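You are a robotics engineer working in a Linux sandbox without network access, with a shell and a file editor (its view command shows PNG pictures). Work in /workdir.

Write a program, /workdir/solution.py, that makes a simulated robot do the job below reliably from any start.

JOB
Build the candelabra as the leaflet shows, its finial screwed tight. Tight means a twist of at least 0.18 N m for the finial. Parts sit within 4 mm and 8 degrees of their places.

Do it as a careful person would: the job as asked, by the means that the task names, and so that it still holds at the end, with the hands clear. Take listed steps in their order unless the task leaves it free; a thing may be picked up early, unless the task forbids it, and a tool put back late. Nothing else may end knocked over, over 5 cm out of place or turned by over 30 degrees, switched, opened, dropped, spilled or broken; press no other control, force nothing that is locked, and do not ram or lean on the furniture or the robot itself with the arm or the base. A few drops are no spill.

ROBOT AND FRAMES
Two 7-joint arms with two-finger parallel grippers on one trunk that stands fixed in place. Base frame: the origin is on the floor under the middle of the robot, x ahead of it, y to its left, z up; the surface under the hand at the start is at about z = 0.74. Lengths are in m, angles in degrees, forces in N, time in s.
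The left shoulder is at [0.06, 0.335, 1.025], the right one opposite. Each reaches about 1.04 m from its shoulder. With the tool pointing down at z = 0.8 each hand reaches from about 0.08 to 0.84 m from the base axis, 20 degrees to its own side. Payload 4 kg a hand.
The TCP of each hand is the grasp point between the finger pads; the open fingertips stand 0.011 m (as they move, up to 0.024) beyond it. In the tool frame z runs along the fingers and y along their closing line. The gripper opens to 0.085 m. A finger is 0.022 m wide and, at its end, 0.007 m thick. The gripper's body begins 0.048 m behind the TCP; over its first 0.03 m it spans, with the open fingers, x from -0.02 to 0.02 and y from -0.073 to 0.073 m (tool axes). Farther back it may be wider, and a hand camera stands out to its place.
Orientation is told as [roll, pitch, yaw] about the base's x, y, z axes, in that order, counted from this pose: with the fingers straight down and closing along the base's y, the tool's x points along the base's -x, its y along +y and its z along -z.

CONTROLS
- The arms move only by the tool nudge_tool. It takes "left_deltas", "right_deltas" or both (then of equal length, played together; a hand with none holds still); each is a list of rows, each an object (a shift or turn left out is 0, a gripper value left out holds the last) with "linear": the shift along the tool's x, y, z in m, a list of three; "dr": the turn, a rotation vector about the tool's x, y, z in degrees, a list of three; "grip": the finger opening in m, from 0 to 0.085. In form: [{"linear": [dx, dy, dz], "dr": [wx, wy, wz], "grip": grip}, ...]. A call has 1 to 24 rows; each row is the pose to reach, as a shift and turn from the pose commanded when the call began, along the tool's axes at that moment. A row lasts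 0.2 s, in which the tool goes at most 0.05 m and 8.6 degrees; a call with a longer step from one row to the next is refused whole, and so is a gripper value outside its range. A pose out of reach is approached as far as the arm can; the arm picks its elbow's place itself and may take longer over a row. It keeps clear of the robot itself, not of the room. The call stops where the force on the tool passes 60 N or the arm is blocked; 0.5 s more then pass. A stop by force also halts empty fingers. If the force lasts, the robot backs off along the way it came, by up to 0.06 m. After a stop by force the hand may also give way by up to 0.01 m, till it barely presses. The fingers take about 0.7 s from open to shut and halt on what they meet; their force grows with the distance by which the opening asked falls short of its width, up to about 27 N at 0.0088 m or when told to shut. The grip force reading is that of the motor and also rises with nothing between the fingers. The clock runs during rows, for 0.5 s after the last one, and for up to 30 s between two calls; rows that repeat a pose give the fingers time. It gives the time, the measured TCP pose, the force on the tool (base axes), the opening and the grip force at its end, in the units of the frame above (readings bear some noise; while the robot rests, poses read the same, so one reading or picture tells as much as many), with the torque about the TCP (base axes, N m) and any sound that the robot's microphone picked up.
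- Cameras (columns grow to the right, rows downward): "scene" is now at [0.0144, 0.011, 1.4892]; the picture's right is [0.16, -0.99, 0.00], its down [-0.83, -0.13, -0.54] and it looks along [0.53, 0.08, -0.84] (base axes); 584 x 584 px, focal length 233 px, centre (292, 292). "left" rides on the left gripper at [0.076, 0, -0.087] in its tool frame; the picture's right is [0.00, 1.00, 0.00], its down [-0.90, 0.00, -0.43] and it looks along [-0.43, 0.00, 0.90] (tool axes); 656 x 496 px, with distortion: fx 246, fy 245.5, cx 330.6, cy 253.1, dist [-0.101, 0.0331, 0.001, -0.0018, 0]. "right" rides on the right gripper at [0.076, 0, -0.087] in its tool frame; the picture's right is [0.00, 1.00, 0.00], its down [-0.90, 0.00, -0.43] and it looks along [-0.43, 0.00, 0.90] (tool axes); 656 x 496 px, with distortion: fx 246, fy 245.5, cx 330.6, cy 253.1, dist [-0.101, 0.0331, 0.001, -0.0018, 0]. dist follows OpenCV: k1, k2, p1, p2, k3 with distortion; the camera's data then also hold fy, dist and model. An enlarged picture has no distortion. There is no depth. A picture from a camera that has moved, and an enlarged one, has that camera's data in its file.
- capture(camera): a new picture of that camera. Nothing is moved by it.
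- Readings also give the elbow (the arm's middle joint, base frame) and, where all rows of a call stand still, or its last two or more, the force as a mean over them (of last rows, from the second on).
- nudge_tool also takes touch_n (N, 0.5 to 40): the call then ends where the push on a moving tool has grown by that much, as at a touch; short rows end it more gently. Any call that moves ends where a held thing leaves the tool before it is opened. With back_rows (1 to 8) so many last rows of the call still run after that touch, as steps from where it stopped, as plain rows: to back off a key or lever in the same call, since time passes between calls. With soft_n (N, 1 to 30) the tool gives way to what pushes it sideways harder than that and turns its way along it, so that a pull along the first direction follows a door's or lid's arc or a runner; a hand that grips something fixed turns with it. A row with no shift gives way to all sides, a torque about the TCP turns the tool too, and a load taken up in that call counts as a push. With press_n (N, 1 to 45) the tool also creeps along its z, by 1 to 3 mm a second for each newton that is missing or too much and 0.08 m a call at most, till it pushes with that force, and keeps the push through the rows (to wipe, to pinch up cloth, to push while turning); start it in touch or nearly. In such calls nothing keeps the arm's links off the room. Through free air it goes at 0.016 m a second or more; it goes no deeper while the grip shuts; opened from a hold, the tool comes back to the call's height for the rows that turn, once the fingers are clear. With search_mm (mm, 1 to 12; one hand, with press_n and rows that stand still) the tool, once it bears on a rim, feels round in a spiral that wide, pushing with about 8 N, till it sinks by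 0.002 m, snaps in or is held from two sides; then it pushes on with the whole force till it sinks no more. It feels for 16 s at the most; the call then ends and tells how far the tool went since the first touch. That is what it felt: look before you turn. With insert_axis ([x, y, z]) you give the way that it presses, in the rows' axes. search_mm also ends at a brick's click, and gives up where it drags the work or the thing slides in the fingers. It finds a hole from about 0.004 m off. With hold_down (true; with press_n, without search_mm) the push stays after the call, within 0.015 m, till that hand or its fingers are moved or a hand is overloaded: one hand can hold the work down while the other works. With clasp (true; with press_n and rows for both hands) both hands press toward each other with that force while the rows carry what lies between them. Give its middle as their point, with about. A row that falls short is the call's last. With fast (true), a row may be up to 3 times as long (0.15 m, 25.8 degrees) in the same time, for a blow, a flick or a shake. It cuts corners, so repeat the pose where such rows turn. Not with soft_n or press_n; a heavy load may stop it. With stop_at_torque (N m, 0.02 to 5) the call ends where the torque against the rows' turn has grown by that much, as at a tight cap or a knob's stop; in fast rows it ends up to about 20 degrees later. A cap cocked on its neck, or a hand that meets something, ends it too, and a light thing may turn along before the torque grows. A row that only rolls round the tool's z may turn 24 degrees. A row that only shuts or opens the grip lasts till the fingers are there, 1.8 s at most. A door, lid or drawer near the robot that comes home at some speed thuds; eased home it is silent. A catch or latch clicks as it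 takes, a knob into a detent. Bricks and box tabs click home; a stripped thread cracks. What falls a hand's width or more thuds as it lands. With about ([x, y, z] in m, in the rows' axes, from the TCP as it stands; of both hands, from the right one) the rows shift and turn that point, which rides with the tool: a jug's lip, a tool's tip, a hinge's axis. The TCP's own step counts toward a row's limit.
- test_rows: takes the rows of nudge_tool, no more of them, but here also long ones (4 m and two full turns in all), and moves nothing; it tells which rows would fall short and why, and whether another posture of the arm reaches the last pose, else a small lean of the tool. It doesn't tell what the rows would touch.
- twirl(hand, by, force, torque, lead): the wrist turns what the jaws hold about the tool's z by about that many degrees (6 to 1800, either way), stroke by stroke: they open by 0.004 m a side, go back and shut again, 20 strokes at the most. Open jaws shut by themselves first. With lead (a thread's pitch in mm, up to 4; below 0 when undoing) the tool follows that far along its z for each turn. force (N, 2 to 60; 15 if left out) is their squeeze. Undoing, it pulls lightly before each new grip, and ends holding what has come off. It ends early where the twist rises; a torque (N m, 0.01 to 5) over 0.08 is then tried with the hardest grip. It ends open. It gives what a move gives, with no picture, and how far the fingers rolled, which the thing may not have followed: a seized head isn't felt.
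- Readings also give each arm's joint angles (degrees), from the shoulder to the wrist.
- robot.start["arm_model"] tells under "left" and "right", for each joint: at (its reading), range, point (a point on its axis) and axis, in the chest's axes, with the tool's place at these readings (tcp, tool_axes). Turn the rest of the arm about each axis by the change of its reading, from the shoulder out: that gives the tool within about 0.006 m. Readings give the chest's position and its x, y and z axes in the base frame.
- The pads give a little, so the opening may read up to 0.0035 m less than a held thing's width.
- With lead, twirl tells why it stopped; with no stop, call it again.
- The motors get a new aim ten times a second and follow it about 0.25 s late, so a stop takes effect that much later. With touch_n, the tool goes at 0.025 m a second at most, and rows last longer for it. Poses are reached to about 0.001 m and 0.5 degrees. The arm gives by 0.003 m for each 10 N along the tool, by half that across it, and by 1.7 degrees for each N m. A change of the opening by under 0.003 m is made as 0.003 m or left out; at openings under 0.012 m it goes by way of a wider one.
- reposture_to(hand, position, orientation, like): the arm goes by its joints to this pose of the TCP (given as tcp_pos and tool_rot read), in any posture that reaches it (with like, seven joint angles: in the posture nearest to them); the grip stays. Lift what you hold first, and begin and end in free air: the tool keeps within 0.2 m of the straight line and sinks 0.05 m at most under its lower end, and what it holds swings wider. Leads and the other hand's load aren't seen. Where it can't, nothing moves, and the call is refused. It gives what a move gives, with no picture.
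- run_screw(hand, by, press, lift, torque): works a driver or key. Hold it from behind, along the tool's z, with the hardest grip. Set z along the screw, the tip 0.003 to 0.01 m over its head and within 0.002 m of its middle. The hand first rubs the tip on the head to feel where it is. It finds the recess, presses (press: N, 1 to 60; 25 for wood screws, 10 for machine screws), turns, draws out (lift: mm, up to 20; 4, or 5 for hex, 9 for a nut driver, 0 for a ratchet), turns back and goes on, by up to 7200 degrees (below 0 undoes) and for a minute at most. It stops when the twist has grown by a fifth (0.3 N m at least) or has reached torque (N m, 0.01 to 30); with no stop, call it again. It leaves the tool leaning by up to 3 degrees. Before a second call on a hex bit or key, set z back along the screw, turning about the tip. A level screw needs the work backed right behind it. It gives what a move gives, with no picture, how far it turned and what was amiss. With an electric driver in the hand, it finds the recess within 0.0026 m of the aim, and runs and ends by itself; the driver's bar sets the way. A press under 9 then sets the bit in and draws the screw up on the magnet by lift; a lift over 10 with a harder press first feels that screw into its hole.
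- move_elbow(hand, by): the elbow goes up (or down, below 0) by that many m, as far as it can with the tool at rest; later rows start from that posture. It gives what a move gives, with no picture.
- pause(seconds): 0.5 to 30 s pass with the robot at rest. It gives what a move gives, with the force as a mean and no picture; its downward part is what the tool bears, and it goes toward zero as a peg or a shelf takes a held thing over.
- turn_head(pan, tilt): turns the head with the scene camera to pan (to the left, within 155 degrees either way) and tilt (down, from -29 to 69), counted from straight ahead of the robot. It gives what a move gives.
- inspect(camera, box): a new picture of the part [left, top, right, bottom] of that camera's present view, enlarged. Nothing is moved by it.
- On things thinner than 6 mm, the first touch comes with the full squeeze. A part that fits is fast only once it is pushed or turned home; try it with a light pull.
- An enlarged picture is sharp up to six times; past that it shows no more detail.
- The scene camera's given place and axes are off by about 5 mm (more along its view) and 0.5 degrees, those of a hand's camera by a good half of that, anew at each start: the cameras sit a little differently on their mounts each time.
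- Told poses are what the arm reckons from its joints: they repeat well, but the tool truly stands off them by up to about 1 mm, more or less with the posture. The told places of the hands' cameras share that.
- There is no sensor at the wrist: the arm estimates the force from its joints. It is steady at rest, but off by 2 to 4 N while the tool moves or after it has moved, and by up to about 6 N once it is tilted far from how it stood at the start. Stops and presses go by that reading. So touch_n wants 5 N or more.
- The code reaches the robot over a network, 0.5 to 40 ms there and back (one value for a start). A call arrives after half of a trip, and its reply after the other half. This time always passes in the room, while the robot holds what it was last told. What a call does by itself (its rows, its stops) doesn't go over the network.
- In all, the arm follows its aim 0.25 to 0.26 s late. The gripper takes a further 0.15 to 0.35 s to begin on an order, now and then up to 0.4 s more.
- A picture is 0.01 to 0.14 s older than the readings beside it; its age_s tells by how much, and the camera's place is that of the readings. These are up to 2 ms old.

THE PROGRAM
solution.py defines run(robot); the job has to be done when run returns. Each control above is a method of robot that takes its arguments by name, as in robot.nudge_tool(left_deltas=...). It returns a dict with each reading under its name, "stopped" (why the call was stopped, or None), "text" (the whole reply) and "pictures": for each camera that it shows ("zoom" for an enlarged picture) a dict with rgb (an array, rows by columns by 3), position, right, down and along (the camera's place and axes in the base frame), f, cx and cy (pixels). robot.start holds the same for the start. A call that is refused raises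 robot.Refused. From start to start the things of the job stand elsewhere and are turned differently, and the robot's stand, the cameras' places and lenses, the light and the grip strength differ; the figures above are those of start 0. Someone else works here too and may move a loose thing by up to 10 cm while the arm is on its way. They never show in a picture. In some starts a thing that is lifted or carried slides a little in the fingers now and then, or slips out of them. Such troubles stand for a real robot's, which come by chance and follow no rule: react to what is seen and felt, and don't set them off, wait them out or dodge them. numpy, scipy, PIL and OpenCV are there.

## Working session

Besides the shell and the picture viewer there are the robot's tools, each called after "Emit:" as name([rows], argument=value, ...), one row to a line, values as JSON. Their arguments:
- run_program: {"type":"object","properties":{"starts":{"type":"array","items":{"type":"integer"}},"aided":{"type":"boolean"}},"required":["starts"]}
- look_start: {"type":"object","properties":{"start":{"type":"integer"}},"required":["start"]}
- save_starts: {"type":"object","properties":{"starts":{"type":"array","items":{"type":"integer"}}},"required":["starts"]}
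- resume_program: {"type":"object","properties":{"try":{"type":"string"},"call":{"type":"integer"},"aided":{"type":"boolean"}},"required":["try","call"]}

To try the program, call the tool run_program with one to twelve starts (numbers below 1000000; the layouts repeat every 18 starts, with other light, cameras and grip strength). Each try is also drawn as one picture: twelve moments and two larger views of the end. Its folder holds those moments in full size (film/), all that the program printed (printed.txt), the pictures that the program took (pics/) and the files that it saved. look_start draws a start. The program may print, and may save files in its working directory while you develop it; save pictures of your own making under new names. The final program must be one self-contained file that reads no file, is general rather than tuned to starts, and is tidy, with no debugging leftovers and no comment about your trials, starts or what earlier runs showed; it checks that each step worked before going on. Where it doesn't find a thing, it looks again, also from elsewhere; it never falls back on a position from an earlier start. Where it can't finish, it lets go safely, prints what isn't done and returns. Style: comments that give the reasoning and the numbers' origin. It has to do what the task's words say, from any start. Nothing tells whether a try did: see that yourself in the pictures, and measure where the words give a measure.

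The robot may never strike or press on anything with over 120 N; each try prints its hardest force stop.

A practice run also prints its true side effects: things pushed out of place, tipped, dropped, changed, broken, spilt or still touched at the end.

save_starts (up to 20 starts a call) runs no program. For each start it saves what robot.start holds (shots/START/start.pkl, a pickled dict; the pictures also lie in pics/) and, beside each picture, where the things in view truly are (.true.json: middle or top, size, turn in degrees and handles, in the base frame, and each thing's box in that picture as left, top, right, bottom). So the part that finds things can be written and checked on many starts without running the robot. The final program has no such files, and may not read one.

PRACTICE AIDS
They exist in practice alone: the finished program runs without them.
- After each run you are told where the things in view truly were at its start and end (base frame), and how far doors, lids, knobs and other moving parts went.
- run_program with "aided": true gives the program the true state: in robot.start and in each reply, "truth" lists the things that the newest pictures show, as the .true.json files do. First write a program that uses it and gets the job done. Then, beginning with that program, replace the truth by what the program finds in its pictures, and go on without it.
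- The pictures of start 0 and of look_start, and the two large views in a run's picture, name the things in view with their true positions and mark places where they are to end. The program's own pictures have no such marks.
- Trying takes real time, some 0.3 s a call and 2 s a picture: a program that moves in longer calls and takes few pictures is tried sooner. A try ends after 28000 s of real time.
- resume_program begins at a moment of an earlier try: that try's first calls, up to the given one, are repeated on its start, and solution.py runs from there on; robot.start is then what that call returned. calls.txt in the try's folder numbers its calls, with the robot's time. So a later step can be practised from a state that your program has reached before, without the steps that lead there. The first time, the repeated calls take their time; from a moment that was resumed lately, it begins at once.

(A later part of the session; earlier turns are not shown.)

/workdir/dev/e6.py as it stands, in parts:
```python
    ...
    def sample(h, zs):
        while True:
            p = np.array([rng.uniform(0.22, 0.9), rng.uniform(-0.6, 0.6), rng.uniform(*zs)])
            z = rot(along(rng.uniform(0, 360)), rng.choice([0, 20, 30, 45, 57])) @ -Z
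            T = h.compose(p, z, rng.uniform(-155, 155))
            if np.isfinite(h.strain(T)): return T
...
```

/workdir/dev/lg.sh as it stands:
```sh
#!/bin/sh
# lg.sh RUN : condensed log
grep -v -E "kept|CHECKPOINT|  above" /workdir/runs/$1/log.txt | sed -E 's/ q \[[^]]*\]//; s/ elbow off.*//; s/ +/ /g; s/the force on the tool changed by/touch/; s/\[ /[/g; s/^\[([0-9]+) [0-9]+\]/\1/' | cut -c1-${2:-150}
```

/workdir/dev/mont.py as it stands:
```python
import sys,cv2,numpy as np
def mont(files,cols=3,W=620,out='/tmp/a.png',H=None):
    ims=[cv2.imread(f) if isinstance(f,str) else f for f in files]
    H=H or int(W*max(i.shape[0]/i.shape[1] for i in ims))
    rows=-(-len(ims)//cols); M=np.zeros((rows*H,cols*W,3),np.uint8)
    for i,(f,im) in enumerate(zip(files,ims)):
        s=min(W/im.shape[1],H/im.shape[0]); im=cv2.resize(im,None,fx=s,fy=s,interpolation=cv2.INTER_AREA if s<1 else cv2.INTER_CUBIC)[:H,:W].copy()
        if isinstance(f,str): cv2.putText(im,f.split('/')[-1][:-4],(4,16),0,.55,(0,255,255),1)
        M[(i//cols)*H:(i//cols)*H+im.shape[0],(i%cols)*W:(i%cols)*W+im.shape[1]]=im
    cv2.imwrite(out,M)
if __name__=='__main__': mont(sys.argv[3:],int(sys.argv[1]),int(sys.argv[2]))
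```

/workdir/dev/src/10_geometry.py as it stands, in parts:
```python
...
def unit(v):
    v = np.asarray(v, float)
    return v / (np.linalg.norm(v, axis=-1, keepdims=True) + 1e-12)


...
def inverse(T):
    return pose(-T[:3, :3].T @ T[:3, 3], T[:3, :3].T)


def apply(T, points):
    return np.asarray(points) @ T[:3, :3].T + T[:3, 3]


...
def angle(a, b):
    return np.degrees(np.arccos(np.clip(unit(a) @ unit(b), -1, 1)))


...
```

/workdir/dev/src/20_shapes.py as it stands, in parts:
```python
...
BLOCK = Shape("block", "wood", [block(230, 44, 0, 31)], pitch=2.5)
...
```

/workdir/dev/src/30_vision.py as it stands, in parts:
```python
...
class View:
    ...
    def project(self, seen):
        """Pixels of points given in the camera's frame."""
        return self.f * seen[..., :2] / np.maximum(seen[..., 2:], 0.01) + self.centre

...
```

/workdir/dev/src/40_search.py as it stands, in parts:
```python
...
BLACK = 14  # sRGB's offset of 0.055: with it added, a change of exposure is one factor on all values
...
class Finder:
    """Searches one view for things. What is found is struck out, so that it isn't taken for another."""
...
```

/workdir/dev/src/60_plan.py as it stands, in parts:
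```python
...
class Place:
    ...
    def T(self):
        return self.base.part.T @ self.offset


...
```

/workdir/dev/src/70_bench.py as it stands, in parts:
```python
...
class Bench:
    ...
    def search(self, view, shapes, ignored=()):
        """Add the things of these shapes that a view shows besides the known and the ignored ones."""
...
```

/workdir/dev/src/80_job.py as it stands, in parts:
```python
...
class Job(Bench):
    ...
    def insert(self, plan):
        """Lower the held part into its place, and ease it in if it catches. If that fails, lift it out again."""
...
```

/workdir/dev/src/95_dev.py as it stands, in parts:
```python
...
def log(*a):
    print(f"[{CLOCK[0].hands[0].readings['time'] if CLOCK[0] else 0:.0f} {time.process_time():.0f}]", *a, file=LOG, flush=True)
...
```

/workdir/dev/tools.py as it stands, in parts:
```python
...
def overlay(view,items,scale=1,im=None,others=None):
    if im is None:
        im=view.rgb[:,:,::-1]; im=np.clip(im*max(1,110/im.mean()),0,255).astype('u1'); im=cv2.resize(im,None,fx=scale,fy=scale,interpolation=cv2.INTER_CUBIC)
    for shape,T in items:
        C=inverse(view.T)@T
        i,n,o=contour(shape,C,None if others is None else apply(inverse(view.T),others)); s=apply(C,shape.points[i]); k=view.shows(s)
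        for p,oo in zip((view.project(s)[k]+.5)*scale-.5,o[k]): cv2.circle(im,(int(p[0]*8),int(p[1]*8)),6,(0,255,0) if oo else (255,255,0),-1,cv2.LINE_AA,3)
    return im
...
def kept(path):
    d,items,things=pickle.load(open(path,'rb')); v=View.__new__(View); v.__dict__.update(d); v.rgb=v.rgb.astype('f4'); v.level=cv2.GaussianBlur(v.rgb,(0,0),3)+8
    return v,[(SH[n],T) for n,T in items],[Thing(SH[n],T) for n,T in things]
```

```bash
cd /workdir; grep -v CHECKPOINT runs/020_start22/log.txt | sed -E 's/ q \[[^]]*\]//; s/ elbow off.*//; s/ +/ /g' | awk '{t=substr($1,2)+0; if (t>=960 && t<=1215) print}' | cut -c1-170 | grep -v -E "seated (arm|dish|finial)" | head -90
```

```text
[962 107] seated candle [-0.2 1.6 0.5] 1.5 q 0.7
[962 107] kept 68 seated_candle
[962 107] ELBOW roll 112
[963 107] to roll 112
[969 108] plan candle right tilt 30 30 roll 98 66 open 0.029 0.038 cost 2.1 to [ 0.705 -0.102 0.893] True rise 0.036
[979 108] locate candle [-1. -2.6 -3.9] at [0.3833 0.2694 0.8076] tilt 0.3 q 0.85 merit 0.63
[979 108] kept 69 look_candle
[979 109] plan candle right tilt 30 30 roll 95 66 open 0.038 0.038 cost 1.49 to [ 0.705 -0.102 0.893] True rise 0.036
[984 109] gripped 0.0199 roll 95
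[993 109] in hand candle [ 0.4 0.9 -0.1] 0.1 q 0.73
[993 110] base arm [ 3. 0.5 -1.7] 2.1 at [ 0.638 -0.0432 0.8529] q 0.51
[993 110] kept 70 over_arm
[996 110] above [-0.4 -0.7 23.4]
[999 110] lowered [ 0.1 -0.1 -1.1] None [-1.7, -2.6, 0.9] roll 64
[1003 112] seated candle [1.3 0.8 0.3] 2.6 q 0.26
[1003 112] kept 71 seated_candle
[1003 112] TROUBLE the candle doesn't sit in its place
[1010 112] correcting [-1. 0.8 -2.8] 0.2
[1013 112] kept 72 head
[1013 114] found leaflet [([0.831, -0.405, 0.872], 0.3)]
[1013 115] found rack [([0.464, -0.281, 0.75], 0.64)]
[1013 117] found block [([0.414, 0.278, 0.756], 0.7)]
[1013 117] foot still? [-0.7 0.2 -0.5] 0.48
[1013 120] found candle [([0.331, 0.25, 0.811], 0), ([1.02, -0.001, 0.749], 0.2)]
[1032 120] base foot [-1. -0.3 -0. ] 0.0 at [ 0.6214 -0.0303 0.74 ] q 0.79
[1032 120] kept 73 over_foot
[1032 120] base hub [ 0.9 -0.3 -0. ] 2.0 at [ 0.6224 -0.0306 0.85 ] q 0.74
[1032 120] kept 74 over_hub
[1032 121] kept 75 seated_finial
[1032 121] kept 76 seated_arm
[1032 121] kept 77 seated_arm
[1032 121] kept 78 seated_arm
[1032 123] kept 79 seated_arm
[1032 123] kept 80 seated_dish
[1032 123] kept 81 seated_dish
[1032 123] kept 82 seated_dish
[1032 123] kept 83 seated_dish
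[1032 123] seated candle [ 1.6 1. -0.7] 2.3 q 0.69
[1032 123] kept 84 seated_candle
[1032 123] seated candle [-0.8 1.4 -0.7] 4.0 q 0.73
[1032 123] kept 85 seated_candle
[1032 127] plan candle right tilt 30 30 roll 109 78 open 0.038 0.038 cost 1.84 to [ 0.708 -0.102 0.894] True rise 0.036
[1043 127] locate candle [-1.1 0.4 -3.7] at [0.3278 0.2517 0.8074] tilt 0.2 q 0.85 merit 0.6
[1043 127] kept 86 look_candle
[1043 127] plan candle right tilt 30 30 roll 113 78 open 0.038 0.038 cost 1.6 to [ 0.708 -0.102 0.894] True rise 0.04
[1049 127] gripped 0.0199 roll 113
[1057 128] in hand candle [ 1.2 0.4 -0.2] 0.5 q 0.71
[1057 129] base arm [-0.5 1.6 0.8] 1.2 at [ 0.6377 -0.0421 0.8546] q 0.39
[1057 129] kept 87 over_arm
[1060 129] correcting [ 0.8 -4.1 4.6] 0.9
[1060 129] above [ 2.2 -3. 27.6]
[1062 129] lowered [ 3.3 -4. 27.6] the force on the tool changed b [-4.6, -3.4, 3.9] roll 76
[1064 129] ROCKED 0 [ 5.5 -3.8 23.9]
[1067 129] ROCKED 0.0015 [ 5.7 -3.4 19.3]
[1070 129] ROCKED 0.0025 [ 6.3 -3.3 18.9]
[1070 129] SETBACK
[1072 129] correcting [-1.8 2. -4.9] 0.4
[1076 129] in hand candle [-3.8 0. -3. ] 4.7 q 0.9
[1076 130] base arm [3.5 3.8 0.4] 2.4 at [ 0.6412 -0.0383 0.855 ] q 0.32
[1076 130] kept 88 over_arm
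[1079 130] above [-1. -2.9 23.7]
[1081 130] lowered [ 0.8 -1.2 21. ] the force on the tool changed b [-5.4, -4.4, 3.3] roll 72
[1083 130] ROCKED 0 [ 2. -0.1 20.3]
[1086 130] ROCKED 0.0015 [ 2.8 -0.2 19. ]
[1089 130] ROCKED 0.0025 [ 3.2 0.8 18.4]
[1089 130] SETBACK
[1090 130] correcting [-0.6 1.3 -4.3] 0.3
[1093 130] in hand candle [-3.9 0.4 -2.9] 4.1 q 0.96
[1093 131] base arm [ 4.6 1.3 -1.1] 2.3 at [ 0.6458 -0.037 0.8539] q 0.3
[1093 131] kept 89 over_arm
[1093 131] TROUBLE the arm isn't where it was
[1100 131] correcting [-1.1 1.6 2.9] 0.2
[1102 131] kept 90 head
[1102 133] found leaflet [([0.83, -0.406, 0.872], 0.29)]
[1102 135] found rack [([0.464, -0.281, 0.75], 0.65)]
[1102 136] found block [([0.414, 0.278, 0.756], 0.8)]
[1102 136] foot still? [-0.6 1.3 -0.5] 0.47
[1102 141] found candle [([1.026, 0.493, 0.75], 0.17)]
[1118 142] in hand candle [-0. -0.2 2.4] 0.8 q 0.96
[1118 142] kept 91 down_candle
[1119 142] above [0.5 0.1 4.2]
[1121 142] lowered [ 0.4 -0.1 -1. ] None [-3.9, -0.8, 1.9] roll 121
[1133 142] base foot [-0.8 0.9 -0. ] 0.0 at [ 0.6215 -0.0297 0.74 ] q 0.76
[1133 142] kept 92 over_foot
[1133 142] base hub [ 0.9 -0.3 -0. ] 1.5 at [ 0.6224 -0.03 0.85 ] q 0.75
[1133 142] kept 93 over_hub
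[1133 143] kept 94 seated_finial
[1133 147] kept 95 seated_arm
[1133 151] kept 96 seated_arm
[1133 155] kept 97 seated_arm
```

```bash
cd /workdir; python3 dev/mont.py 3 520 runs/020_start22/k070_over_arm.jpg runs/020_start22/k071_seated_candle.jpg runs/020_start22/k072_head.jpg runs/020_start22/k085_seated_candle.jpg runs/020_start22/k087_over_arm.jpg runs/020_start22/k095_seated_arm.jpg
```

```text
(no output)
```

View /tmp/a.png

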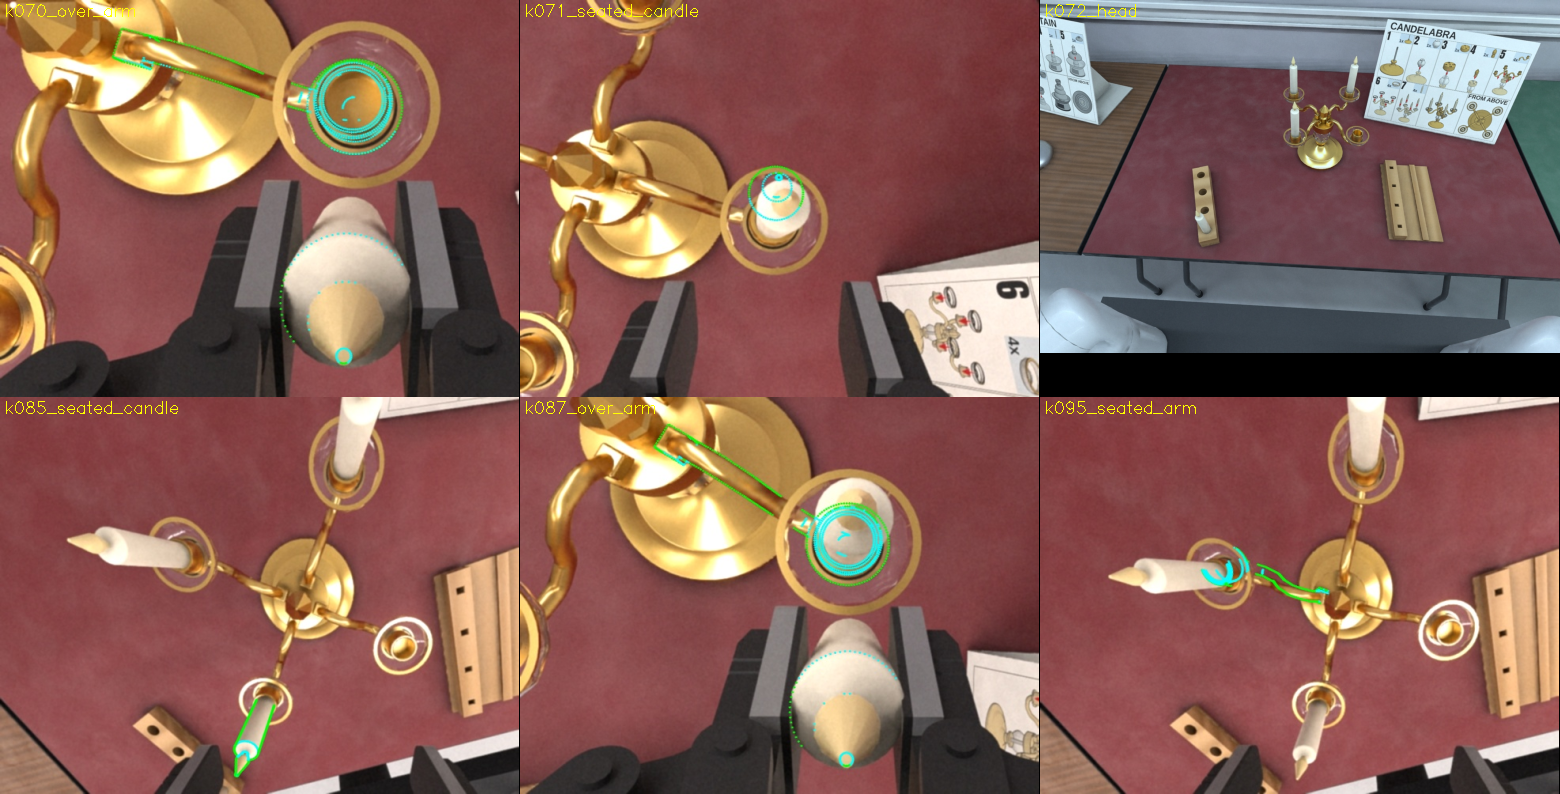

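```bash
cd /workdir; grep -v CHECKPOINT runs/020_start25/log.txt | sed -E 's/ q \[[^]]*\]//; s/ elbow off.*//; s/ +/ /g' | grep -n -E "TROUBLE|seated (dish|candle)|found (dish|candle)|SLID|SETBACK" | cut -c1-190 | head -48
```

```text
6:[13 6] found candle [([0.369, 0.354, 0.81], 0), ([0.427, 0.354, 0.81], 0), ([0.485, 0.354, 0.809], 0), ([0.543, 0.354, 0.809], 0)]
8:[13 7] found dish [([0.335, 0.194, 0.748], 0.8), ([0.612, 0.21, 0.748], 0.78), ([0.73, 0.103, 0.748], 0.77), ([0.517, 0.264, 0.748], 0.77)]
25:[82 24] TROUBLE the ball isn't where it was
31:[90 27] found candle [([0.373, 0.359, 0.81], 0), ([0.431, 0.359, 0.81], 0), ([0.489, 0.359, 0.809], 0), ([0.547, 0.359, 0.809], 0)]
33:[90 28] found dish [([0.338, 0.199, 0.748], 0.8), ([0.521, 0.269, 0.748], 0.78), ([0.616, 0.215, 0.748], 0.78), ([0.733, 0.108, 0.748], 0.77)]
119:[494 60] TROUBLE the right hand didn't arrive: stopped in row 4 (right hand): the held thing left the tool; the commanded pose is now the measured one
127:[505 65] found candle [([0.373, 0.359, 0.81], 0), ([0.431, 0.359, 0.81], 0), ([0.489, 0.359, 0.809], 0), ([0.547, 0.359, 0.809], 0)]
128:[505 65] found dish [([0.338, 0.199, 0.748], 0.8), ([0.521, 0.269, 0.748], 0.78), ([0.616, 0.215, 0.748], 0.77), ([0.733, 0.108, 0.748], 0.77)]
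206:[704 86] seated dish [ 0.6 -0.2 -0.1] 0.4 q 0.88
218:[733 90] seated dish [-0.2 0.2 -0.2] 0.7 q 0.86
230:[785 98] seated dish [ 0.2 0.4 -0.8] 0.3 q 0.89
242:[818 102] seated dish [ 0.7 1.3 -0.2] 2.0 q 0.81
257:[850 104] seated candle [-0.4 0.7 0. ] 1.4 q 0.77
270:[875 106] seated candle [-0.5 -0.4 -0. ] 1.4 q 0.78
283:[900 108] seated candle [-0.9 0.3 -0.4] 2.0 q 0.79
299:[934 112] seated candle [ 0.9 -0.1 0. ] 0.6 q 0.77
315:[944 116] seated dish [ 0.2 0.7 -0.4] 0.9 q 0.81
317:[944 117] seated dish [ 2.2 -1. -2.1] 9.0 q 0.5
319:[944 117] seated dish [ 0.2 -0.1 -0.1] 1.5 q 0.85
321:[944 118] seated dish [1.2 2.6 1.7] 1.4 q 0.86
323:[944 118] seated candle [-0.2 -0.6 -0.1] 0.9 q 0.82
325:[944 118] seated candle [ 2. -4.2 0.5] 3.0 q 0.85
327:[944 118] seated candle [-1. 0.7 -0.5] 1.8 q 0.82
329:[944 118] seated candle [0.6 3.7 1.6] 1.6 q 0.8
334:[975 167] TROUBLE the dish can't be taken as it lies
340:[1009 173] found dish [([0.366, 0.359, 0.749], 0.13)]
356:[1025 176] seated dish [ 0.4 0.6 -1.1] 0.5 q 0.82
358:[1025 176] seated dish [ 0.4 -0.1 -1. ] 2.6 q 0.86
360:[1025 176] seated dish [1. 0.8 0.6] 0.7 q 0.86
362:[1025 176] seated candle [ 0.5 -1.2 -0.9] 1.4 q 0.83
364:[1025 176] seated candle [ 0.6 -4.4 1.7] 2.1 q 0.87
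366:[1025 177] seated candle [-1.3 1.4 -1.2] 2.7 q 0.85
368:[1025 177] seated candle [0.2 0.4 0.8] 0.7 q 0.82
373:[1052 195] TROUBLE the dish isn't where it was
379:[1057 200] found dish [([0.556, 0.36, 0.748], 0.11)]
395:[1074 203] seated dish [ 0.4 0.7 -0.9] 0.2 q 0.8
397:[1074 203] seated dish [ 0.5 0. -0.2] 2.0 q 0.84
399:[1074 203] seated dish [1.4 1.3 1. ] 1.4 q 0.86
401:[1074 204] seated candle [ 0.6 -1.1 -1. ] 1.5 q 0.8
403:[1074 204] seated candle [ 0.3 -4.4 1.4] 2.1 q 0.8
405:[1074 204] seated candle [-0.6 1.2 -0.7] 2.0 q 0.84
407:[1074 204] seated candle [0.3 0.7 1.5] 1.6 q 0.81
412:[1097 220] TROUBLE the dish isn't where it was
418:[1102 225] found dish [([0.482, 0.359, 0.748], 0.11)]
433:[1116 228] seated dish [ 0.3 0.7 -0.9] 0.6 q 0.81
435:[1116 228] seated dish [ 0.3 -0. -1.1] 3.0 q 0.86
437:[1116 229] seated dish [0.7 0.9 0.1] 1.4 q 0.86
439:[1116 229] seated candle [ 0.4 -0.8 -0.8] 1.1 q 0.84
```

```bash
cd /workdir; ls runs/020_start25 | grep -v -E "^k[0-9]|^state"; ls runs/020_start25/film | head -20; ls runs/020_start25/pics | tail -5; cat runs/020_start25/printed.txt | head -30; cat dev/tools.py
```

```text
calls.txt
film
film.png
log.txt
pics
printed.txt
solution.py
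00_0s.png
01_51s.png
02_75s.png
03_123s.png
04_175s.png
05_217s.png
06_453s.png
07_560s.png
08_769s.png
09_1093s.png
10_1217s.png
11_1405s.png
779_zoom.png
783_zoom.json
783_zoom.png
788_zoom.json
788_zoom.png
Looking again: the ball isn't where it was
Looking again: the right hand didn't arrive: stopped in row 4 (right hand): the held thing left the tool; the commanded pose is now the measured one
Looking again: the dish can't be taken as it lies
Looking again: the dish isn't where it was
Looking again: the dish isn't where it was
Looking again: the dish isn't where it was
Looking again: the dish isn't where it was
Looking again: the dish isn't where it was
Looking again: the dish isn't where it was
Looking again: the dish isn't where it was
Looking again: the dish isn't where it was
Not done: place the dish, place the candle.
import glob,os,sys,pickle,json,time,numpy as np,cv2
HERE=os.path.dirname(os.path.abspath(__file__))
def source(upto='99'): return ''.join(open(f).read() for f in sorted(glob.glob(HERE+'/src/*.py')) if os.path.basename(f)[:2]<=upto)
def log(*a): print(*a)
def keep(*a): pass
def checkpoint(*a): pass
def posture_text(h): return ""
exec(compile(source('90'),'src','exec'))
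from mont import mont
def load(run): return pickle.load(open(f'{HERE}/../runs/{run}/pics.pkl','rb'))
def overlay(view,items,scale=1,im=None,others=None):
    if im is None:
        im=view.rgb[:,:,::-1]; im=np.clip(im*max(1,110/im.mean()),0,255).astype('u1'); im=cv2.resize(im,None,fx=scale,fy=scale,interpolation=cv2.INTER_CUBIC)
    for shape,T in items:
        C=inverse(view.T)@T
        i,n,o=contour(shape,C,None if others is None else apply(inverse(view.T),others)); s=apply(C,shape.points[i]); k=view.shows(s)
        for p,oo in zip((view.project(s)[k]+.5)*scale-.5,o[k]): cv2.circle(im,(int(p[0]*8),int(p[1]*8)),6,(0,255,0) if oo else (255,255,0),-1,cv2.LINE_AA,3)
    return im
def show(T,shape=None):
    p=T[:3,3] if shape is None else apply(T,shape.centre)
    return f'{np.round(p*1000,1)} yaw {heading(T[:3,0]):.1f} tilt {angle(T[:3,2],Z):.1f}'
SH={s.name:s for s in KIT}
def kept(path):
    d,items,things=pickle.load(open(path,'rb')); v=View.__new__(View); v.__dict__.update(d); v.rgb=v.rgb.astype('f4'); v.level=cv2.GaussianBlur(v.rgb,(0,0),3)+8
    return v,[(SH[n],T) for n,T in items],[Thing(SH[n],T) for n,T in things]
```

```bash
cd /workdir; cat > dev/f1.py <<'E'
import glob,re,ast,collections,numpy as np
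D=collections.defaultdict(list);L=collections.defaultdict(list)
for f in sorted(glob.glob('runs/01[68]_*/log.txt')+glob.glob('runs/020_*/log.txt')):
    first=True
    for l in open(f):
        if 'calibrate' in l: first=False
        m=re.search(r'found (\w+) (\[.*\])',l)
        if m and first:
            for p,q in ast.literal_eval(m.group(2)): D[m.group(1)].append((q,f[5:16]))
        m=re.search(r'locate (\w+) .* q ([\d.]+) merit (-?[\d.]+)',l)
        if m: L[m.group(1)].append(float(m.group(3)))
for k,v in D.items(): print(k,len(v),[x for x in sorted(v) if x[0]>0][:6], np.median([x[0] for x in v]))
for k,v in L.items(): print(k,len(v),sorted(v)[:22], np.median(v))
E
python3 dev/f1.py
```

```text
leaflet 16 [(0.29, '018_start19'), (0.29, '018_start22'), (0.29, '020_start22'), (0.39, '020_start30'), (0.41, '020_start23'), (0.41, '020_start31')] 0.435
rack 16 [(0.45, '016_start2/'), (0.49, '018_start20'), (0.52, '020_start27'), (0.55, '020_start26'), (0.57, '020_start31'), (0.6, '020_start30')] 0.635
block 16 [(0.41, '016_start2/'), (0.41, '020_start31'), (0.45, '016_start1/'), (0.45, '016_start4/'), (0.45, '020_start26'), (0.45, '020_start27')] 0.47
foot 16 [(0.27, '020_start22'), (0.28, '018_start22'), (0.32, '020_start24'), (0.33, '016_start4/'), (0.36, '020_start26'), (0.4, '018_start21')] 0.435
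candle 64 [] 0.0
hub 16 [(0.33, '018_start21'), (0.35, '020_start25'), (0.41, '020_start27'), (0.42, '018_start22'), (0.42, '020_start22'), (0.42, '020_start24')] 0.47
dish 64 [(0.42, '020_start30'), (0.64, '016_start2/'), (0.65, '020_start27'), (0.66, '018_start20'), (0.67, '020_start24'), (0.67, '020_start27')] 0.76
arm 64 [(0.2, '018_start22'), (0.25, '016_start4/'), (0.25, '020_start22'), (0.37, '020_start26'), (0.39, '018_start22'), (0.39, '020_start22')] 0.49
finial 16 [(0.31, '020_start31'), (0.35, '016_start4/'), (0.4, '018_start22'), (0.41, '020_start22'), (0.42, '020_start26'), (0.45, '020_start30')] 0.49
ball 16 [(0.18, '018_start20'), (0.21, '016_start2/'), (0.21, '016_start3/'), (0.22, '020_start27'), (0.23, '016_start1/'), (0.25, '018_start19')] 0.275
ball 17 [0.0, 0.01, 0.17, 0.21, 0.23, 0.24, 0.24, 0.25, 0.26, 0.29, 0.3, 0.3, 0.33, 0.33, 0.33, 0.33, 0.34] 0.26
hub 14 [0.44, 0.45, 0.46, 0.48, 0.48, 0.48, 0.51, 0.53, 0.54, 0.54, 0.55, 0.55, 0.57, 0.61] 0.52
finial 40 [0.3, 0.3, 0.35, 0.37, 0.46, 0.5, 0.5, 0.51, 0.52, 0.52, 0.52, 0.52, 0.53, 0.53, 0.53, 0.53, 0.54, 0.54, 0.54, 0.54, 0.55, 0.55] 0.545
arm 96 [-0.0, 0.0, 0.05, 0.08, 0.08, 0.08, 0.24, 0.27, 0.36, 0.4, 0.42, 0.43, 0.44, 0.45, 0.45, 0.45, 0.45, 0.46, 0.46, 0.46, 0.46, 0.46] 0.51
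dish 66 [0.01, 0.03, 0.03, 0.06, 0.07, 0.07, 0.07, 0.08, 0.17, 0.59, 0.6, 0.6, 0.61, 0.62, 0.63, 0.64, 0.64, 0.65, 0.66, 0.66, 0.66, 0.67] 0.72
candle 77 [0.02, 0.05, 0.17, 0.19, 0.19, 0.2, 0.2, 0.21, 0.21, 0.21, 0.21, 0.21, 0.22, 0.23, 0.24, 0.24, 0.24, 0.24, 0.25, 0.25, 0.25, 0.25] 0.28
foot 3 [0.57, 0.6, 0.61] 0.6
```

```bash
cd /workdir; for r in 23 24 26 27 30; do echo == $r; grep -v CHECKPOINT runs/020_start$r/log.txt | sed -E 's/ q \[[^]]*\]//; s/ elbow off.*//; s/ +/ /g; s/^\[([0-9]+) [0-9]+\]/\1/' | grep -v -E "kept|above" | grep -B4 -E "TROUBLE" | cut -c1-140; done | head -70
```

```text
== 23
== 24
783 locate candle [ -6.3 -75.5 52.8] at [0.2505 0.2176 0.8016] tilt 2.6 q 0.44 merit 0.24
783 plan candle left tilt 27 30 roll 16 54 open 0.038 0.038 cost 2.56 to [ 0.258 -0.047 0.895] True rise 0.008
790 locate candle [ 2. -1.5 1.7] at [0.2526 0.2161 0.8033] tilt 2.2 q 0.16 merit 0.02
790 locate candle [ -8.5 26.6 -48.6] at [0.2421 0.2442 0.753 ] tilt 89.6 q 0.4 merit 0.23
790 TROUBLE the candle can't be taken as it lies
== 26
401 plan dish left tilt 30 30 roll -84 -109 open 0.077 0.068 cost 1.67 to [0.7 0.21 0.74] False rise 0.008
408 locate dish [ 2.8 0.3 -0.1] at [0.7582 0.1113 0.7484] tilt 0.2 q 0.86 merit 0.84
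408 plan dish left tilt 30 30 roll -86 -109 open 0.077 0.068 cost 1.52 to [0.7 0.21 0.74] False rise 0.008
415 gripped 0.0 roll -86
416 TROUBLE the fingers didn't close on the dish
== 27
554 plan arm right tilt 32 57 roll -24 139 open 0.045 0.045 cost 4.7 to [ 0.723 -0.33 0.741] False rise 0.012
559 locate arm [ 0. -0.3 0.3] at [ 0.5742 -0.2108 0.7565] tilt 88.8 q 0.68 merit 0.52
559 plan arm right tilt 38 56 roll -8 139 open 0.045 0.045 cost 4.18 to [ 0.721 -0.344 0.741] False rise 0.008
564 locate arm [-0.1 0.1 -0.2] at [ 0.5741 -0.2108 0.7563] tilt 88.6 q 0.64 merit 0.52
564 TROUBLE no grip on the arm bears a closer look
--
616 plan arm right tilt 38 56 roll -8 139 open 0.045 0.045 cost 4.28 to [ 0.721 -0.344 0.741] False rise 0.008
619 locate arm [-0.3 0.3 -0.3] at [ 0.5739 -0.2106 0.7561] tilt 88.7 q 0.68 merit 0.54
619 plan arm right tilt 32 57 roll -24 139 open 0.045 0.045 cost 4.95 to [ 0.723 -0.33 0.741] False rise 0.012
624 locate arm [ 0.3 -0.1 0.3] at [ 0.5741 -0.2107 0.7564] tilt 88.8 q 0.61 merit 0.47
624 TROUBLE no grip on the arm bears a closer look
== 30
534 gripped 0.0096 roll 76
540 in hand arm [-1.7 -0.5 -1.5] 0.7 q 0.31
542 correcting [0.9 0.7 5.5] 0.4
544 lowered [0.7 1.6 4.5] the force on the tool changed b [-0.8, -0.5, 1.9] roll 19
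544 TROUBLE something is in the way where the arm was to be set down
--
681 why left 9 (row 9: joint 4 at its end ; short by 0.026 m and 0.0 degrees; no clear posture reaches t
681 why left 9 (row 9: joint 4 at its end ; short by 0.025 m and 0.0 degrees; no clear posture reaches t
681 why left 6 (row 6: joint 4 at its end ; short by 0.015 m and 0.0 degrees; no clear posture reaches t
681 why left 7 (row 7: joint 4 at its end ; short by 0.016 m and 0.0 degrees; no clear posture reaches t
681 TROUBLE no free way for the left hand
--
733 why left 11 (row 11: joint 4 at its end ; short by 0.024 m and 0.0 degrees; no clear posture reaches 
733 why left 12 (row 12: joint 4 at its end ; short by 0.024 m and 0.0 degrees; no clear posture reaches 
733 why left 8 (row 8: joint 4 at its end ; short by 0.016 m and 0.0 degrees; no clear posture reaches t
733 why left 9 (row 9: joint 4 at its end ; short by 0.016 m and 0.0 degrees; no clear posture reaches t
733 TROUBLE no free way for the left hand
--
984 seated candle [ 0.3 -0.6 -0.2] 1.1 q 0.79
984 plan candle left tilt 30 29 roll -39 -107 open 0.038 0.038 cost 1.73 to [0.725 0.125 0.895] True rise 0.036
988 locate candle [ 1.7 -5.6 0.9] at [0.5348 0.4068 0.8124] tilt 0.1 q 0.8 merit 0.21
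988 locate candle [-44.7 59.7 -62.9] at [0.4885 0.4721 0.7486] tilt 90.3 q 0.58 merit 0.26
988 TROUBLE the candle can't be taken as it lies
```

```bash
cd /workdir; grep -v CHECKPOINT runs/020_start30/log.txt | sed -E 's/ elbow off.*//; s/ +/ /g; s/^\[([0-9]+) [0-9]+\]/\1/' | awk '$1>=660 && $1<=750' | grep -v -E "above|found|seated|base|foot still" | cut -c1-150 | uniq -w 20 | head -30; grep -E "kept" runs/020_start30/log.txt | grep -E "^\[98[0-9]"; echo; grep -v CHECKPOINT runs/020_start24/log.txt | sed -E 's/ q \[[^]]*\]//; s/ elbow off.*//; s/ +/ /g; s/^\[([0-9]+) [0-9]+\]/\1/' | awk '$1>=765 && $1<=800' | cut -c1-140
```

```text
663 plan arm left tilt 2 0 roll 109 153 open 0.028 0.028 cost 2.34 to [0.646 0.044 0.856] True rise 0.008
672 locate arm [ 0.5 1.4 -0.6] at [ 0.4304 -0.0588 0.7662] tilt 2.5 q 0.65 merit 0.48
672 kept 44 look_arm
672 plan arm left tilt 3 0 roll 109 153 open 0.028 0.028 cost 1.81 to [0.646 0.044 0.856] True rise 0.008
679 gripped 0.0096 q [49.5, 46.9, 8.5, 85.9, -5.6, 49.0, -100.2] roll 109
681 why left 6 (row 6: joint 4 at its end ; short by 0.018 m and 0.0 degrees; no clear posture reaches t
681 why left 7 (row 7: joint 4 at its end ; short by 0.024 m and 0.0 degrees; no clear posture reaches t
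681 why left 8 (row 8: joint 4 at its end ; short by 0.026 m and 0.0 degrees; no clear posture reaches t
681 why left 9 (row 9: joint 4 at its end ; short by 0.026 m and 0.0 degrees; no clear posture reaches t
681 why left 6 (row 6: joint 4 at its end ; short by 0.015 m and 0.0 degrees; no clear posture reaches t
681 why left 7 (row 7: joint 4 at its end ; short by 0.016 m and 0.0 degrees; no clear posture reaches t
681 TROUBLE no free way for the left hand
692 kept 45 head
703 in hand arm [ 0.4 -0.7 -0.8] 0.5 q 0.68
703 kept 46 down_arm
706 lowered [-0.1 0.3 -1.6] None [-0.1, 0.9, 0.3] q [3.6, 53.4, 1.8, 70.4, -1.9, 54.6, -1.2] roll 5
716 kept 47 over_foot
716 kept 48 over_hub
716 plan arm left tilt 2 0 roll 6 153 open 0.028 0.028 cost 2.29 to [0.646 0.044 0.856] True rise 0.008
724 locate arm [ 1.4 -1.4 -1.4] at [0.6411 0.2991 0.7664] tilt 1.6 q 0.66 merit 0.54
724 kept 53 look_arm
724 plan arm left tilt 2 0 roll 6 153 open 0.028 0.028 cost 2.09 to [0.646 0.044 0.856] True rise 0.008
732 gripped 0.0096 q [2.4, 54.0, -1.3, 69.6, 1.9, 55.0, -3.8] roll 6
733 why left 8 (row 8: joint 4 at its end ; short by 0.017 m and 1.0 degrees; no clear posture reaches t
733 why left 9 (row 9: joint 4 at its end ; short by 0.021 m and 0.0 degrees; no clear posture reaches t
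733 why left 10 (row 10: joint 4 at its end ; short by 0.025 m and 0.0 degrees; no clear posture reaches 
733 why left 11 (row 11: joint 4 at its end ; short by 0.024 m and 0.0 degrees; no clear posture reaches 
733 why left 12 (row 12: joint 4 at its end ; short by 0.024 m and 0.0 degrees; no clear posture reaches 
733 why left 8 (row 8: joint 4 at its end ; short by 0.016 m and 0.0 degrees; no clear posture reaches t
733 why left 9 (row 9: joint 4 at its end ; short by 0.016 m and 0.0 degrees; no clear posture reaches t
[984 118]     kept 83 seated_candle
[988 120]     kept 84 look_candle

768 locate candle [-7.2 29.1 3.1] at [0.2528 0.4186 0.7582] tilt 90.4 q 0.34 merit 0.17
768 locate candle [ -9.5 -53.3 50.3] at [0.2505 0.3361 0.8054] tilt 2.7 q 0.46 merit 0.22
768 kept 57 look_candle
768 plan candle left tilt 27 30 roll -1 54 open 0.038 0.038 cost 2.56 to [ 0.258 -0.047 0.895] True rise 0.008
774 locate candle [ 1.4 -13. 0.5] at [0.2519 0.3231 0.8059] tilt 3.5 q 0.27 merit 0.05
774 locate candle [ 6.3 -43. -56.6] at [0.2568 0.2931 0.7488] tilt 90.2 q 0.38 merit 0.21
774 kept 58 look_candle
774 plan candle left tilt 33 56 roll -4 -121 open 0.038 0.038 cost 4.13 to [ 0.37 -0.157 0.894] True rise 0.008
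783 locate candle [ -4. -34.6 4.2] at [0.2528 0.2585 0.7529] tilt 90.7 q 0.38 merit 0.2
783 locate candle [ -6.3 -75.5 52.8] at [0.2505 0.2176 0.8016] tilt 2.6 q 0.44 merit 0.24
783 kept 59 look_candle
783 plan candle left tilt 27 30 roll 16 54 open 0.038 0.038 cost 2.56 to [ 0.258 -0.047 0.895] True rise 0.008
790 locate candle [ 2. -1.5 1.7] at [0.2526 0.2161 0.8033] tilt 2.2 q 0.16 merit 0.02
790 locate candle [ -8.5 26.6 -48.6] at [0.2421 0.2442 0.753 ] tilt 89.6 q 0.4 merit 0.23
790 kept 60 look_candle
790 TROUBLE the candle can't be taken as it lies
800 kept 61 head
800 found leaflet [([0.867, -0.317, 0.865], 0.43)]
800 found rack [([0.475, -0.285, 0.75], 0.63)]
800 found block [([0.428, 0.391, 0.755], 0.61)]
800 foot still? [-2.5 -1.8 -0. ] 0.5
800 found candle [([0.34, 0.397, 0.808], 0), ([0.512, 0.385, 0.808], 0)]
```

```bash
cd /workdir; cat > dev/f2.py <<'E'
import sys; sys.path.insert(0,'dev')
from tools import *
ims=[]
for f in ['020_start30/k084_look_candle','020_start24/k057_look_candle','020_start24/k058_look_candle']:
    v,items,things=kept('runs/'+f+'.pkl'); F=Finder(v)
    a=overlay(v,items[:1]); b=cv2.cvtColor((F.maps['white']*255).astype('u1'),cv2.COLOR_GRAY2BGR)
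    ims.append(cv2.resize(np.vstack([a,b]),(440,int(440*2*a.shape[0]/a.shape[1]))))
h=max(i.shape[0] for i in ims)
cv2.imwrite('/tmp/a.png',np.hstack([np.pad(i,((0,h-i.shape[0]),(0,0),(0,0))) for i in ims]))
E
python3 dev/f2.py
```

```text
(no output)
```

View /tmp/a.png

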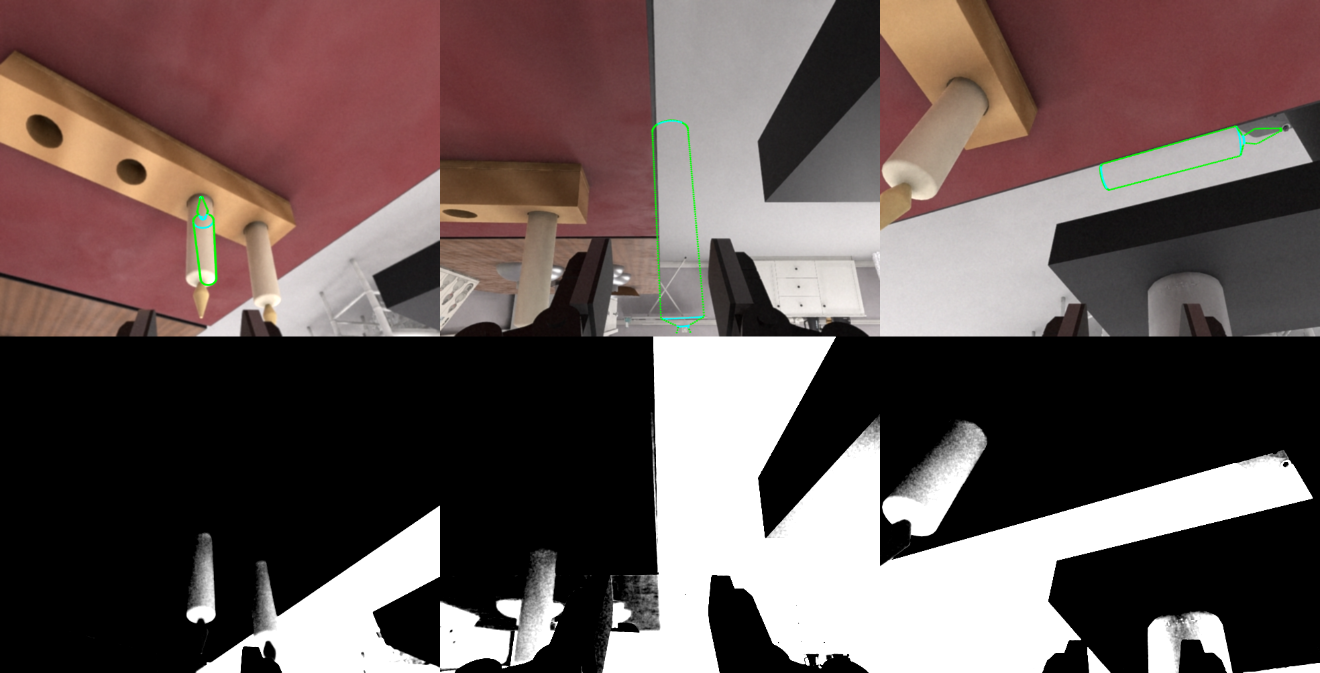

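```bash
cd /workdir; grep -E "locate candle|look_candle" runs/020_start24/log.txt | head -9 | sed -E 's/ +/ /g'; cat > dev/f3.py <<'E'
import sys; sys.path.insert(0,'dev')
from tools import *
def vals(v,pts):
    red, green, blue = np.log(v.rgb + BLACK).transpose(2, 0, 1)
    yellow, pale = green - blue, green - red
    table = (abs(yellow) < 0.2) & (abs(pale + 0.55) < 0.22)
    yellow, pale, light = (c - np.median(c[table]) for c in (yellow, pale, green))
    px=v.project(apply(inverse(v.T),pts))[None]
    return np.round([sample(m,px)[0] for m in (yellow,pale,light)],2).T
for f in sorted(glob.glob('runs/020_*/k*look_candle.pkl'))[::4]:
    v,items,things=kept(f); T=items[0][1]
    if angle(T[:3,2],Z)>5: continue
    d=unit((v.T[:3,3]-T[:3,3])*(1,1,0))*0.01
    B=[t for t in things if t.shape is BLOCK][0]
    print(f[5:16],vals(v,apply(T,np.array([(0,0,z) for z in (.035,.06,.09)]))+d).tolist(), vals(v,apply(B.T,np.array([(0,0,.031),(.058,0,.031)]))).tolist())
E
python3 dev/f3.py
```

```text
[707 66] locate candle [5.3 5.2 0.5] at [0.4024 0.398 0.809 ] tilt 1.0 q 0.84 merit 0.25
[707 67] locate candle [5.3 5.2 0.4] at [0.4024 0.398 0.8089] tilt 1.1 q 0.84 merit 0.24
[707 67] kept 50 look_candle
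[734 68] locate candle [6.1 4.8 1.1] at [0.4605 0.3938 0.8095] tilt 1.0 q 0.83 merit 0.26
[734 68] locate candle [6.1 4.8 0.9] at [0.4605 0.3938 0.8093] tilt 1.1 q 0.82 merit 0.25
[734 68] kept 53 look_candle
[761 70] locate candle [4. 5.5 1. ] at [0.3444 0.4026 0.8095] tilt 0.8 q 0.83 merit 0.21
[761 71] locate candle [-80.4 -7.7 -53.4] at [0.26 0.3895 0.7551] tilt 90.0 q 0.5 merit 0.26
[761 71] kept 56 look_candle
020_start22 [[0.20999999344348907, 0.3499999940395355, 0.25999999046325684], [0.14000000059604645, 0.38999998569488525, 0.6499999761581421], [0.11999999731779099, 0.41999998688697815, 0.7099999785423279]] [[0.12999999523162842, 0.41999998688697815, 0.8899999856948853], [0.2800000011920929, 0.3199999928474426, 0.75]]
020_start23 [[0.20999999344348907, 0.3199999928474426, 0.10000000149011612], [0.18000000715255737, 0.3499999940395355, 0.5199999809265137], [0.15000000596046448, 0.38999998569488525, 0.6299999952316284]] [[0.33000001311302185, 0.2800000011920929, 0.5899999737739563], [0.30000001192092896, 0.3100000023841858, 0.699999988079071]]
020_start24 [[0.3100000023841858, 0.27000001072883606, 0.15000000596046448], [0.2199999988079071, 0.30000001192092896, 0.4399999976158142], [0.1899999976158142, 0.33000001311302185, 0.49000000953674316]] [[0.3400000035762787, 0.23999999463558197, 0.47999998927116394], [0.3100000023841858, 0.2800000011920929, 0.6499999761581421]]
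020_start24 [[0.1599999964237213, 0.38999998569488525, 0.550000011920929], [0.12999999523162842, 0.4000000059604645, 0.8299999833106995], [0.12999999523162842, 0.41999998688697815, 0.8999999761581421]] [[0.3499999940395355, 0.25999999046325684, 0.699999988079071], [0.28999999165534973, 0.3100000023841858, 0.8100000023841858]]
020_start25 [[0.23000000417232513, 0.3100000023841858, 0.20999999344348907], [0.1599999964237213, 0.33000001311302185, 0.4399999976158142], [0.15000000596046448, 0.3499999940395355, 0.46000000834465027]] [[0.36000001430511475, 0.23000000417232513, 0.5299999713897705], [0.3400000035762787, 0.2800000011920929, 0.6800000071525574]]
020_start26 [[0.18000000715255737, 0.41999998688697815, 0.6499999761581421], [0.15000000596046448, 0.44999998807907104, 0.8100000023841858], [0.14000000059604645, 0.46000000834465027, 0.8600000143051147]] [[0.3799999952316284, 0.2800000011920929, 0.7200000286102295], [0.33000001311302185, 0.33000001311302185, 0.8199999928474426]]
020_start27 [[0.18000000715255737, 0.3700000047683716, 0.46000000834465027], [0.14000000059604645, 0.3799999952316284, 0.6000000238418579], [0.11999999731779099, 0.4000000059604645, 0.6800000071525574]] [[0.27000001072883606, 0.28999999165534973, 0.6299999952316284], [0.27000001072883606, 0.3100000023841858, 0.7699999809265137]]
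020_start31 [[0.25, 0.28999999165534973, 0.05999999865889549], [0.18000000715255737, 0.3199999928474426, 0.4300000071525574], [0.1599999964237213, 0.3700000047683716, 0.5199999809265137]] [[0.3400000035762787, 0.27000001072883606, 0.5099999904632568], [0.30000001192092896, 0.28999999165534973, 0.6399999856948853]]
```

```bash
cd /workdir; for r in 018_start19 018_start20 018_start21 020_start23 020_start24 020_start25 020_start26 020_start27 020_start30 020_start31; do echo "$r: $(dev/lg.sh $r 100 | awk '/in hand/{s=$4} /lowered/{l=$0; r=""} /ROCKED|PRESSED/{r=r" "$2 substr($NF,1,4)} /seated (arm)/&&l!=""{split(l,a,/[][]/); split($0,b,/[][]/); n=split(a[2],c," "); m=split(b[2],d," "); printf "(%s%s %s%s>%s) ", c[3], (l~/touch/?"t":""), r, "", d[3]; l=""} /seated|plan/{l=""}')"; done
```

```text
018_start19: (17.6t  ROCKED16.9 ROCKED2.1]>-1.1) (16.8t  ROCKED11.2 PRESSED]>-0.5) (-0.6 >-0.8) (-0.4 >-1.9) 
018_start20: (1.8 >-1.) (-1.5 >-2.) (15.9  ROCKED9.7] PRESSED-2.1>-2.4) (-1.7 >-3.) 
018_start21: (17.5t  ROCKED13.9 PRESSED-0.6>-1.1) (-1.8 >-2.1) (19.1t  ROCKED17.9 ROCKED9.1] PRESSED-0.6>-1.1) (-1.2 >-1.1) 
020_start23: (16.1  ROCKED8.7] PRESSED]>-1.9) (6.9t  ROCKED5.5] PRESSED3.5] ROCKED2.3]>3.3) (-1.3 >-0.3) (3.  ROCKED-2.1>-1.5) 
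020_start24: (16.5  ROCKED8.2] PRESSED]>-1.6) (18.1  ROCKED16.8 ROCKED9.3] PRESSED-1.2>-0.5) (1.4 >-0.2) (2.3 >-1.4) 
020_start25: (-1.5 >-1.3) (-0.9 >-1.) (16.6t  ROCKED3.4] PRESSED-1.7>-1.3) (-0.8 >-1.5) 
020_start26: (-0.3 >-1.1) (-1. >-0.4) (-0.6 >-1.) (-0.7 >-2.7) 
020_start27: (-2. >-1.9) (16.5  ROCKED16.4 ROCKED-1.4>-1.8) (-1.8 >-1.4) (1.4 >-0.9) 
020_start30: (17.6t  ROCKED11.3 PRESSED-2.2>-1.6) (16.1t  ROCKED] PRESSED-1.2>-1.2) (18.2t  ROCKED17.4 ROCKED3.9] PRESSED-1.4>-1.2) (1.8 >-1.5) 
020_start31: (1.6 >-0.1) (-1.3 >-1.5) (-0.6 >-1.8) (-0.6 >-1.4) 
```

```bash
cd /workdir; cat dev/ed.py; cat dev/dry.py | head -80
```

```text
def sub(f,a,b):
    p='/workdir/dev/src/'+f; s=open(p).read(); assert s.count(a)>=1,(f,a); open(p,'w').write(s.replace(a,b))
def cut(f,a,b,new):
    p='/workdir/dev/src/'+f; s=open(p).read(); i=s.index(a); j=s.index(b,i+1) if b else len(s); open(p,'w').write(s[:i]+new+s[j:])
"""Dry run of the planner: no vision, the robot replaced by min-norm IK."""
import sys,os,traceback
os.environ['OMP_NUM_THREADS']=os.environ['OPENBLAS_NUM_THREADS']='1'
sys.path.insert(0,'/workdir/dev')
import tools
from tools import *
import k1
cv2.setNumThreads(1)
LIM=np.array(k1.model['left']['range']); 
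def track(side,q,T):
    q=np.array(q,float)
    for _ in range(25):
        E,J,P=k1.fk(side,q); e=np.r_[T[:3,3]-E[:3,3],np.radians(rotation_vector(T[:3,:3]@E[:3,:3].T))]
        if np.linalg.norm(e)<3e-4: break
        d=np.degrees(J.T@np.linalg.solve(J@J.T+1e-3*np.eye(6),e)); q=np.clip(q+d*min(1,15/abs(d).max()),LIM[:,0],LIM[:,1])
    return q,np.linalg.norm(e[:3])<0.004 and np.linalg.norm(e[3:])<0.03,P
class Fake:
    class Refused(Exception): pass
    def __init__(s):
        s.q={k:np.array(k1.model[k]['at']) for k in('left','right')}; s.T={k:k1.fk(k,s.q[k])[0] for k in s.q}; s.w={k:FULL for k in s.q}; s.t=0; s.width=0.03; s.start=s.read(); s.resets=0
    def read(s,stopped=None):
        r={'time':s.t,'stopped':stopped}
        for k in s.q:
            r[k+'_tcp_pos']=s.T[k][:3,3].copy(); r[k+'_tool_rot']=Rotation.from_matrix(s.T[k][:3,:3]@DOWN).as_euler('xyz',degrees=True)
            r[k+'_gripper_width']=s.w[k]; r[k+'_joint angles']=np.round(s.q[k]).tolist(); r[k+'_elbow']=k1.fk(k,s.q[k])[2][3]; r[k+'_wrist_force']=0
        return r
    def capture(s,camera):
        T=s.T[camera]; return {'pictures':{camera:dict(position=T[:3,3],right=T[:3,0],down=T[:3,1],along=T[:3,2])}}
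    def run(s,side,rows):
        q,T0,T=s.q[side],s.T[side],s.T[side]
        for n,r in enumerate(rows):
            N=T0@pose(r.get('linear',(0,0,0)),Rotation.from_rotvec(r.get('dr',(0,0,0)),degrees=True).as_matrix())
            for S in steps([T,N],0.04,10):
                q2,ok,P=track(side,q,S)
                if np.linalg.norm(P[5]-(0.06,-0.335*(1 if side=='left' else -1),1.025))<0.15: return q,T,f'(row {n}/{len(rows)} other arm'
                if not ok: return q2,k1.fk(side,q2)[0],f'(row {n}/{len(rows)} short {np.round(q2)}'
                q=q2
            T=N
        return q,T,None
    def test_rows(s,**k):
        (name,rows),=k.items(); side=name[:-7]; return {side+' hand would fall short':s.run(side,rows)[2]}
    def nudge_tool(s,**k):
        name=[n for n in k if n.endswith('deltas')][0]; side,rows=name[:-7],k[name]
        s.q[side],s.T[side],why=s.run(side,rows); s.t+=0.5+0.2*len(rows)
        if why: tools.log('   FAKE',why)
        for r in rows:
            if 'grip' in r: s.w[side]=r['grip'] or s.width
        return s.read()
    def twirl(s,**k): return s.read('torque')
    def turn_head(s,**k): return s.read()
    def pause(s,**k): return s.read()
    def reposture_to(s,hand,position,orientation,like):
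        T=pose(position,Rotation.from_euler('xyz',orientation,degrees=True).as_matrix()@DOWN)
        s.q[hand],s.T[hand]=track(hand,like,T)[0],T; s.resets+=1; return s.read()
    def move_elbow(s,hand,by):
        q=s.q[hand]; T=s.T[hand]; s.resets+=1
        for _ in range(200):
            E,J,P=k1.fk(hand,q); n=np.linalg.svd(J)[2][-1]; dz=k1.fk(hand,q+n*0.1)[2][3,2]-P[3,2]
            q2,ok,P2=track(hand,q+np.sign(dz)*n*2,T)
            if not ok or P2[3,2]<=P[3,2]: break
            q=q2
        s.q[hand]=q; return s.read()
class Dry(Job):
    def prepare(j):
        for h in j.hands: j.travel(h,h.park)
        things,j.table=j.layout; j.things=[Thing(SH[n],T.copy()) for n,T in things]; j.places[0].part=j.loose(FOOT)[0]
        j.foot.T=pose(np.r_[j.foot.T[:2,3],TABLE]); j.ready=True
    def survey(j):
        for h in j.hands: j.travel(h,h.park)
        return []
    def sweep(j,*a): pass
    def close_look(j,hand,thing): return True
    def in_hand(j,*a): return True
    def measure(j,*a,**k): pass
    def examine(j,views,place):
        if place.part: place.part.T=j.nearest_turn(place.part,place.T)
        return True
    def audit(j): pass
    def lower(j,hand,goal,entry):
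        put=goal@inverse(hand.hold); hand.move([shifted(put,Z*(entry+0.02)),put],0.03)
```

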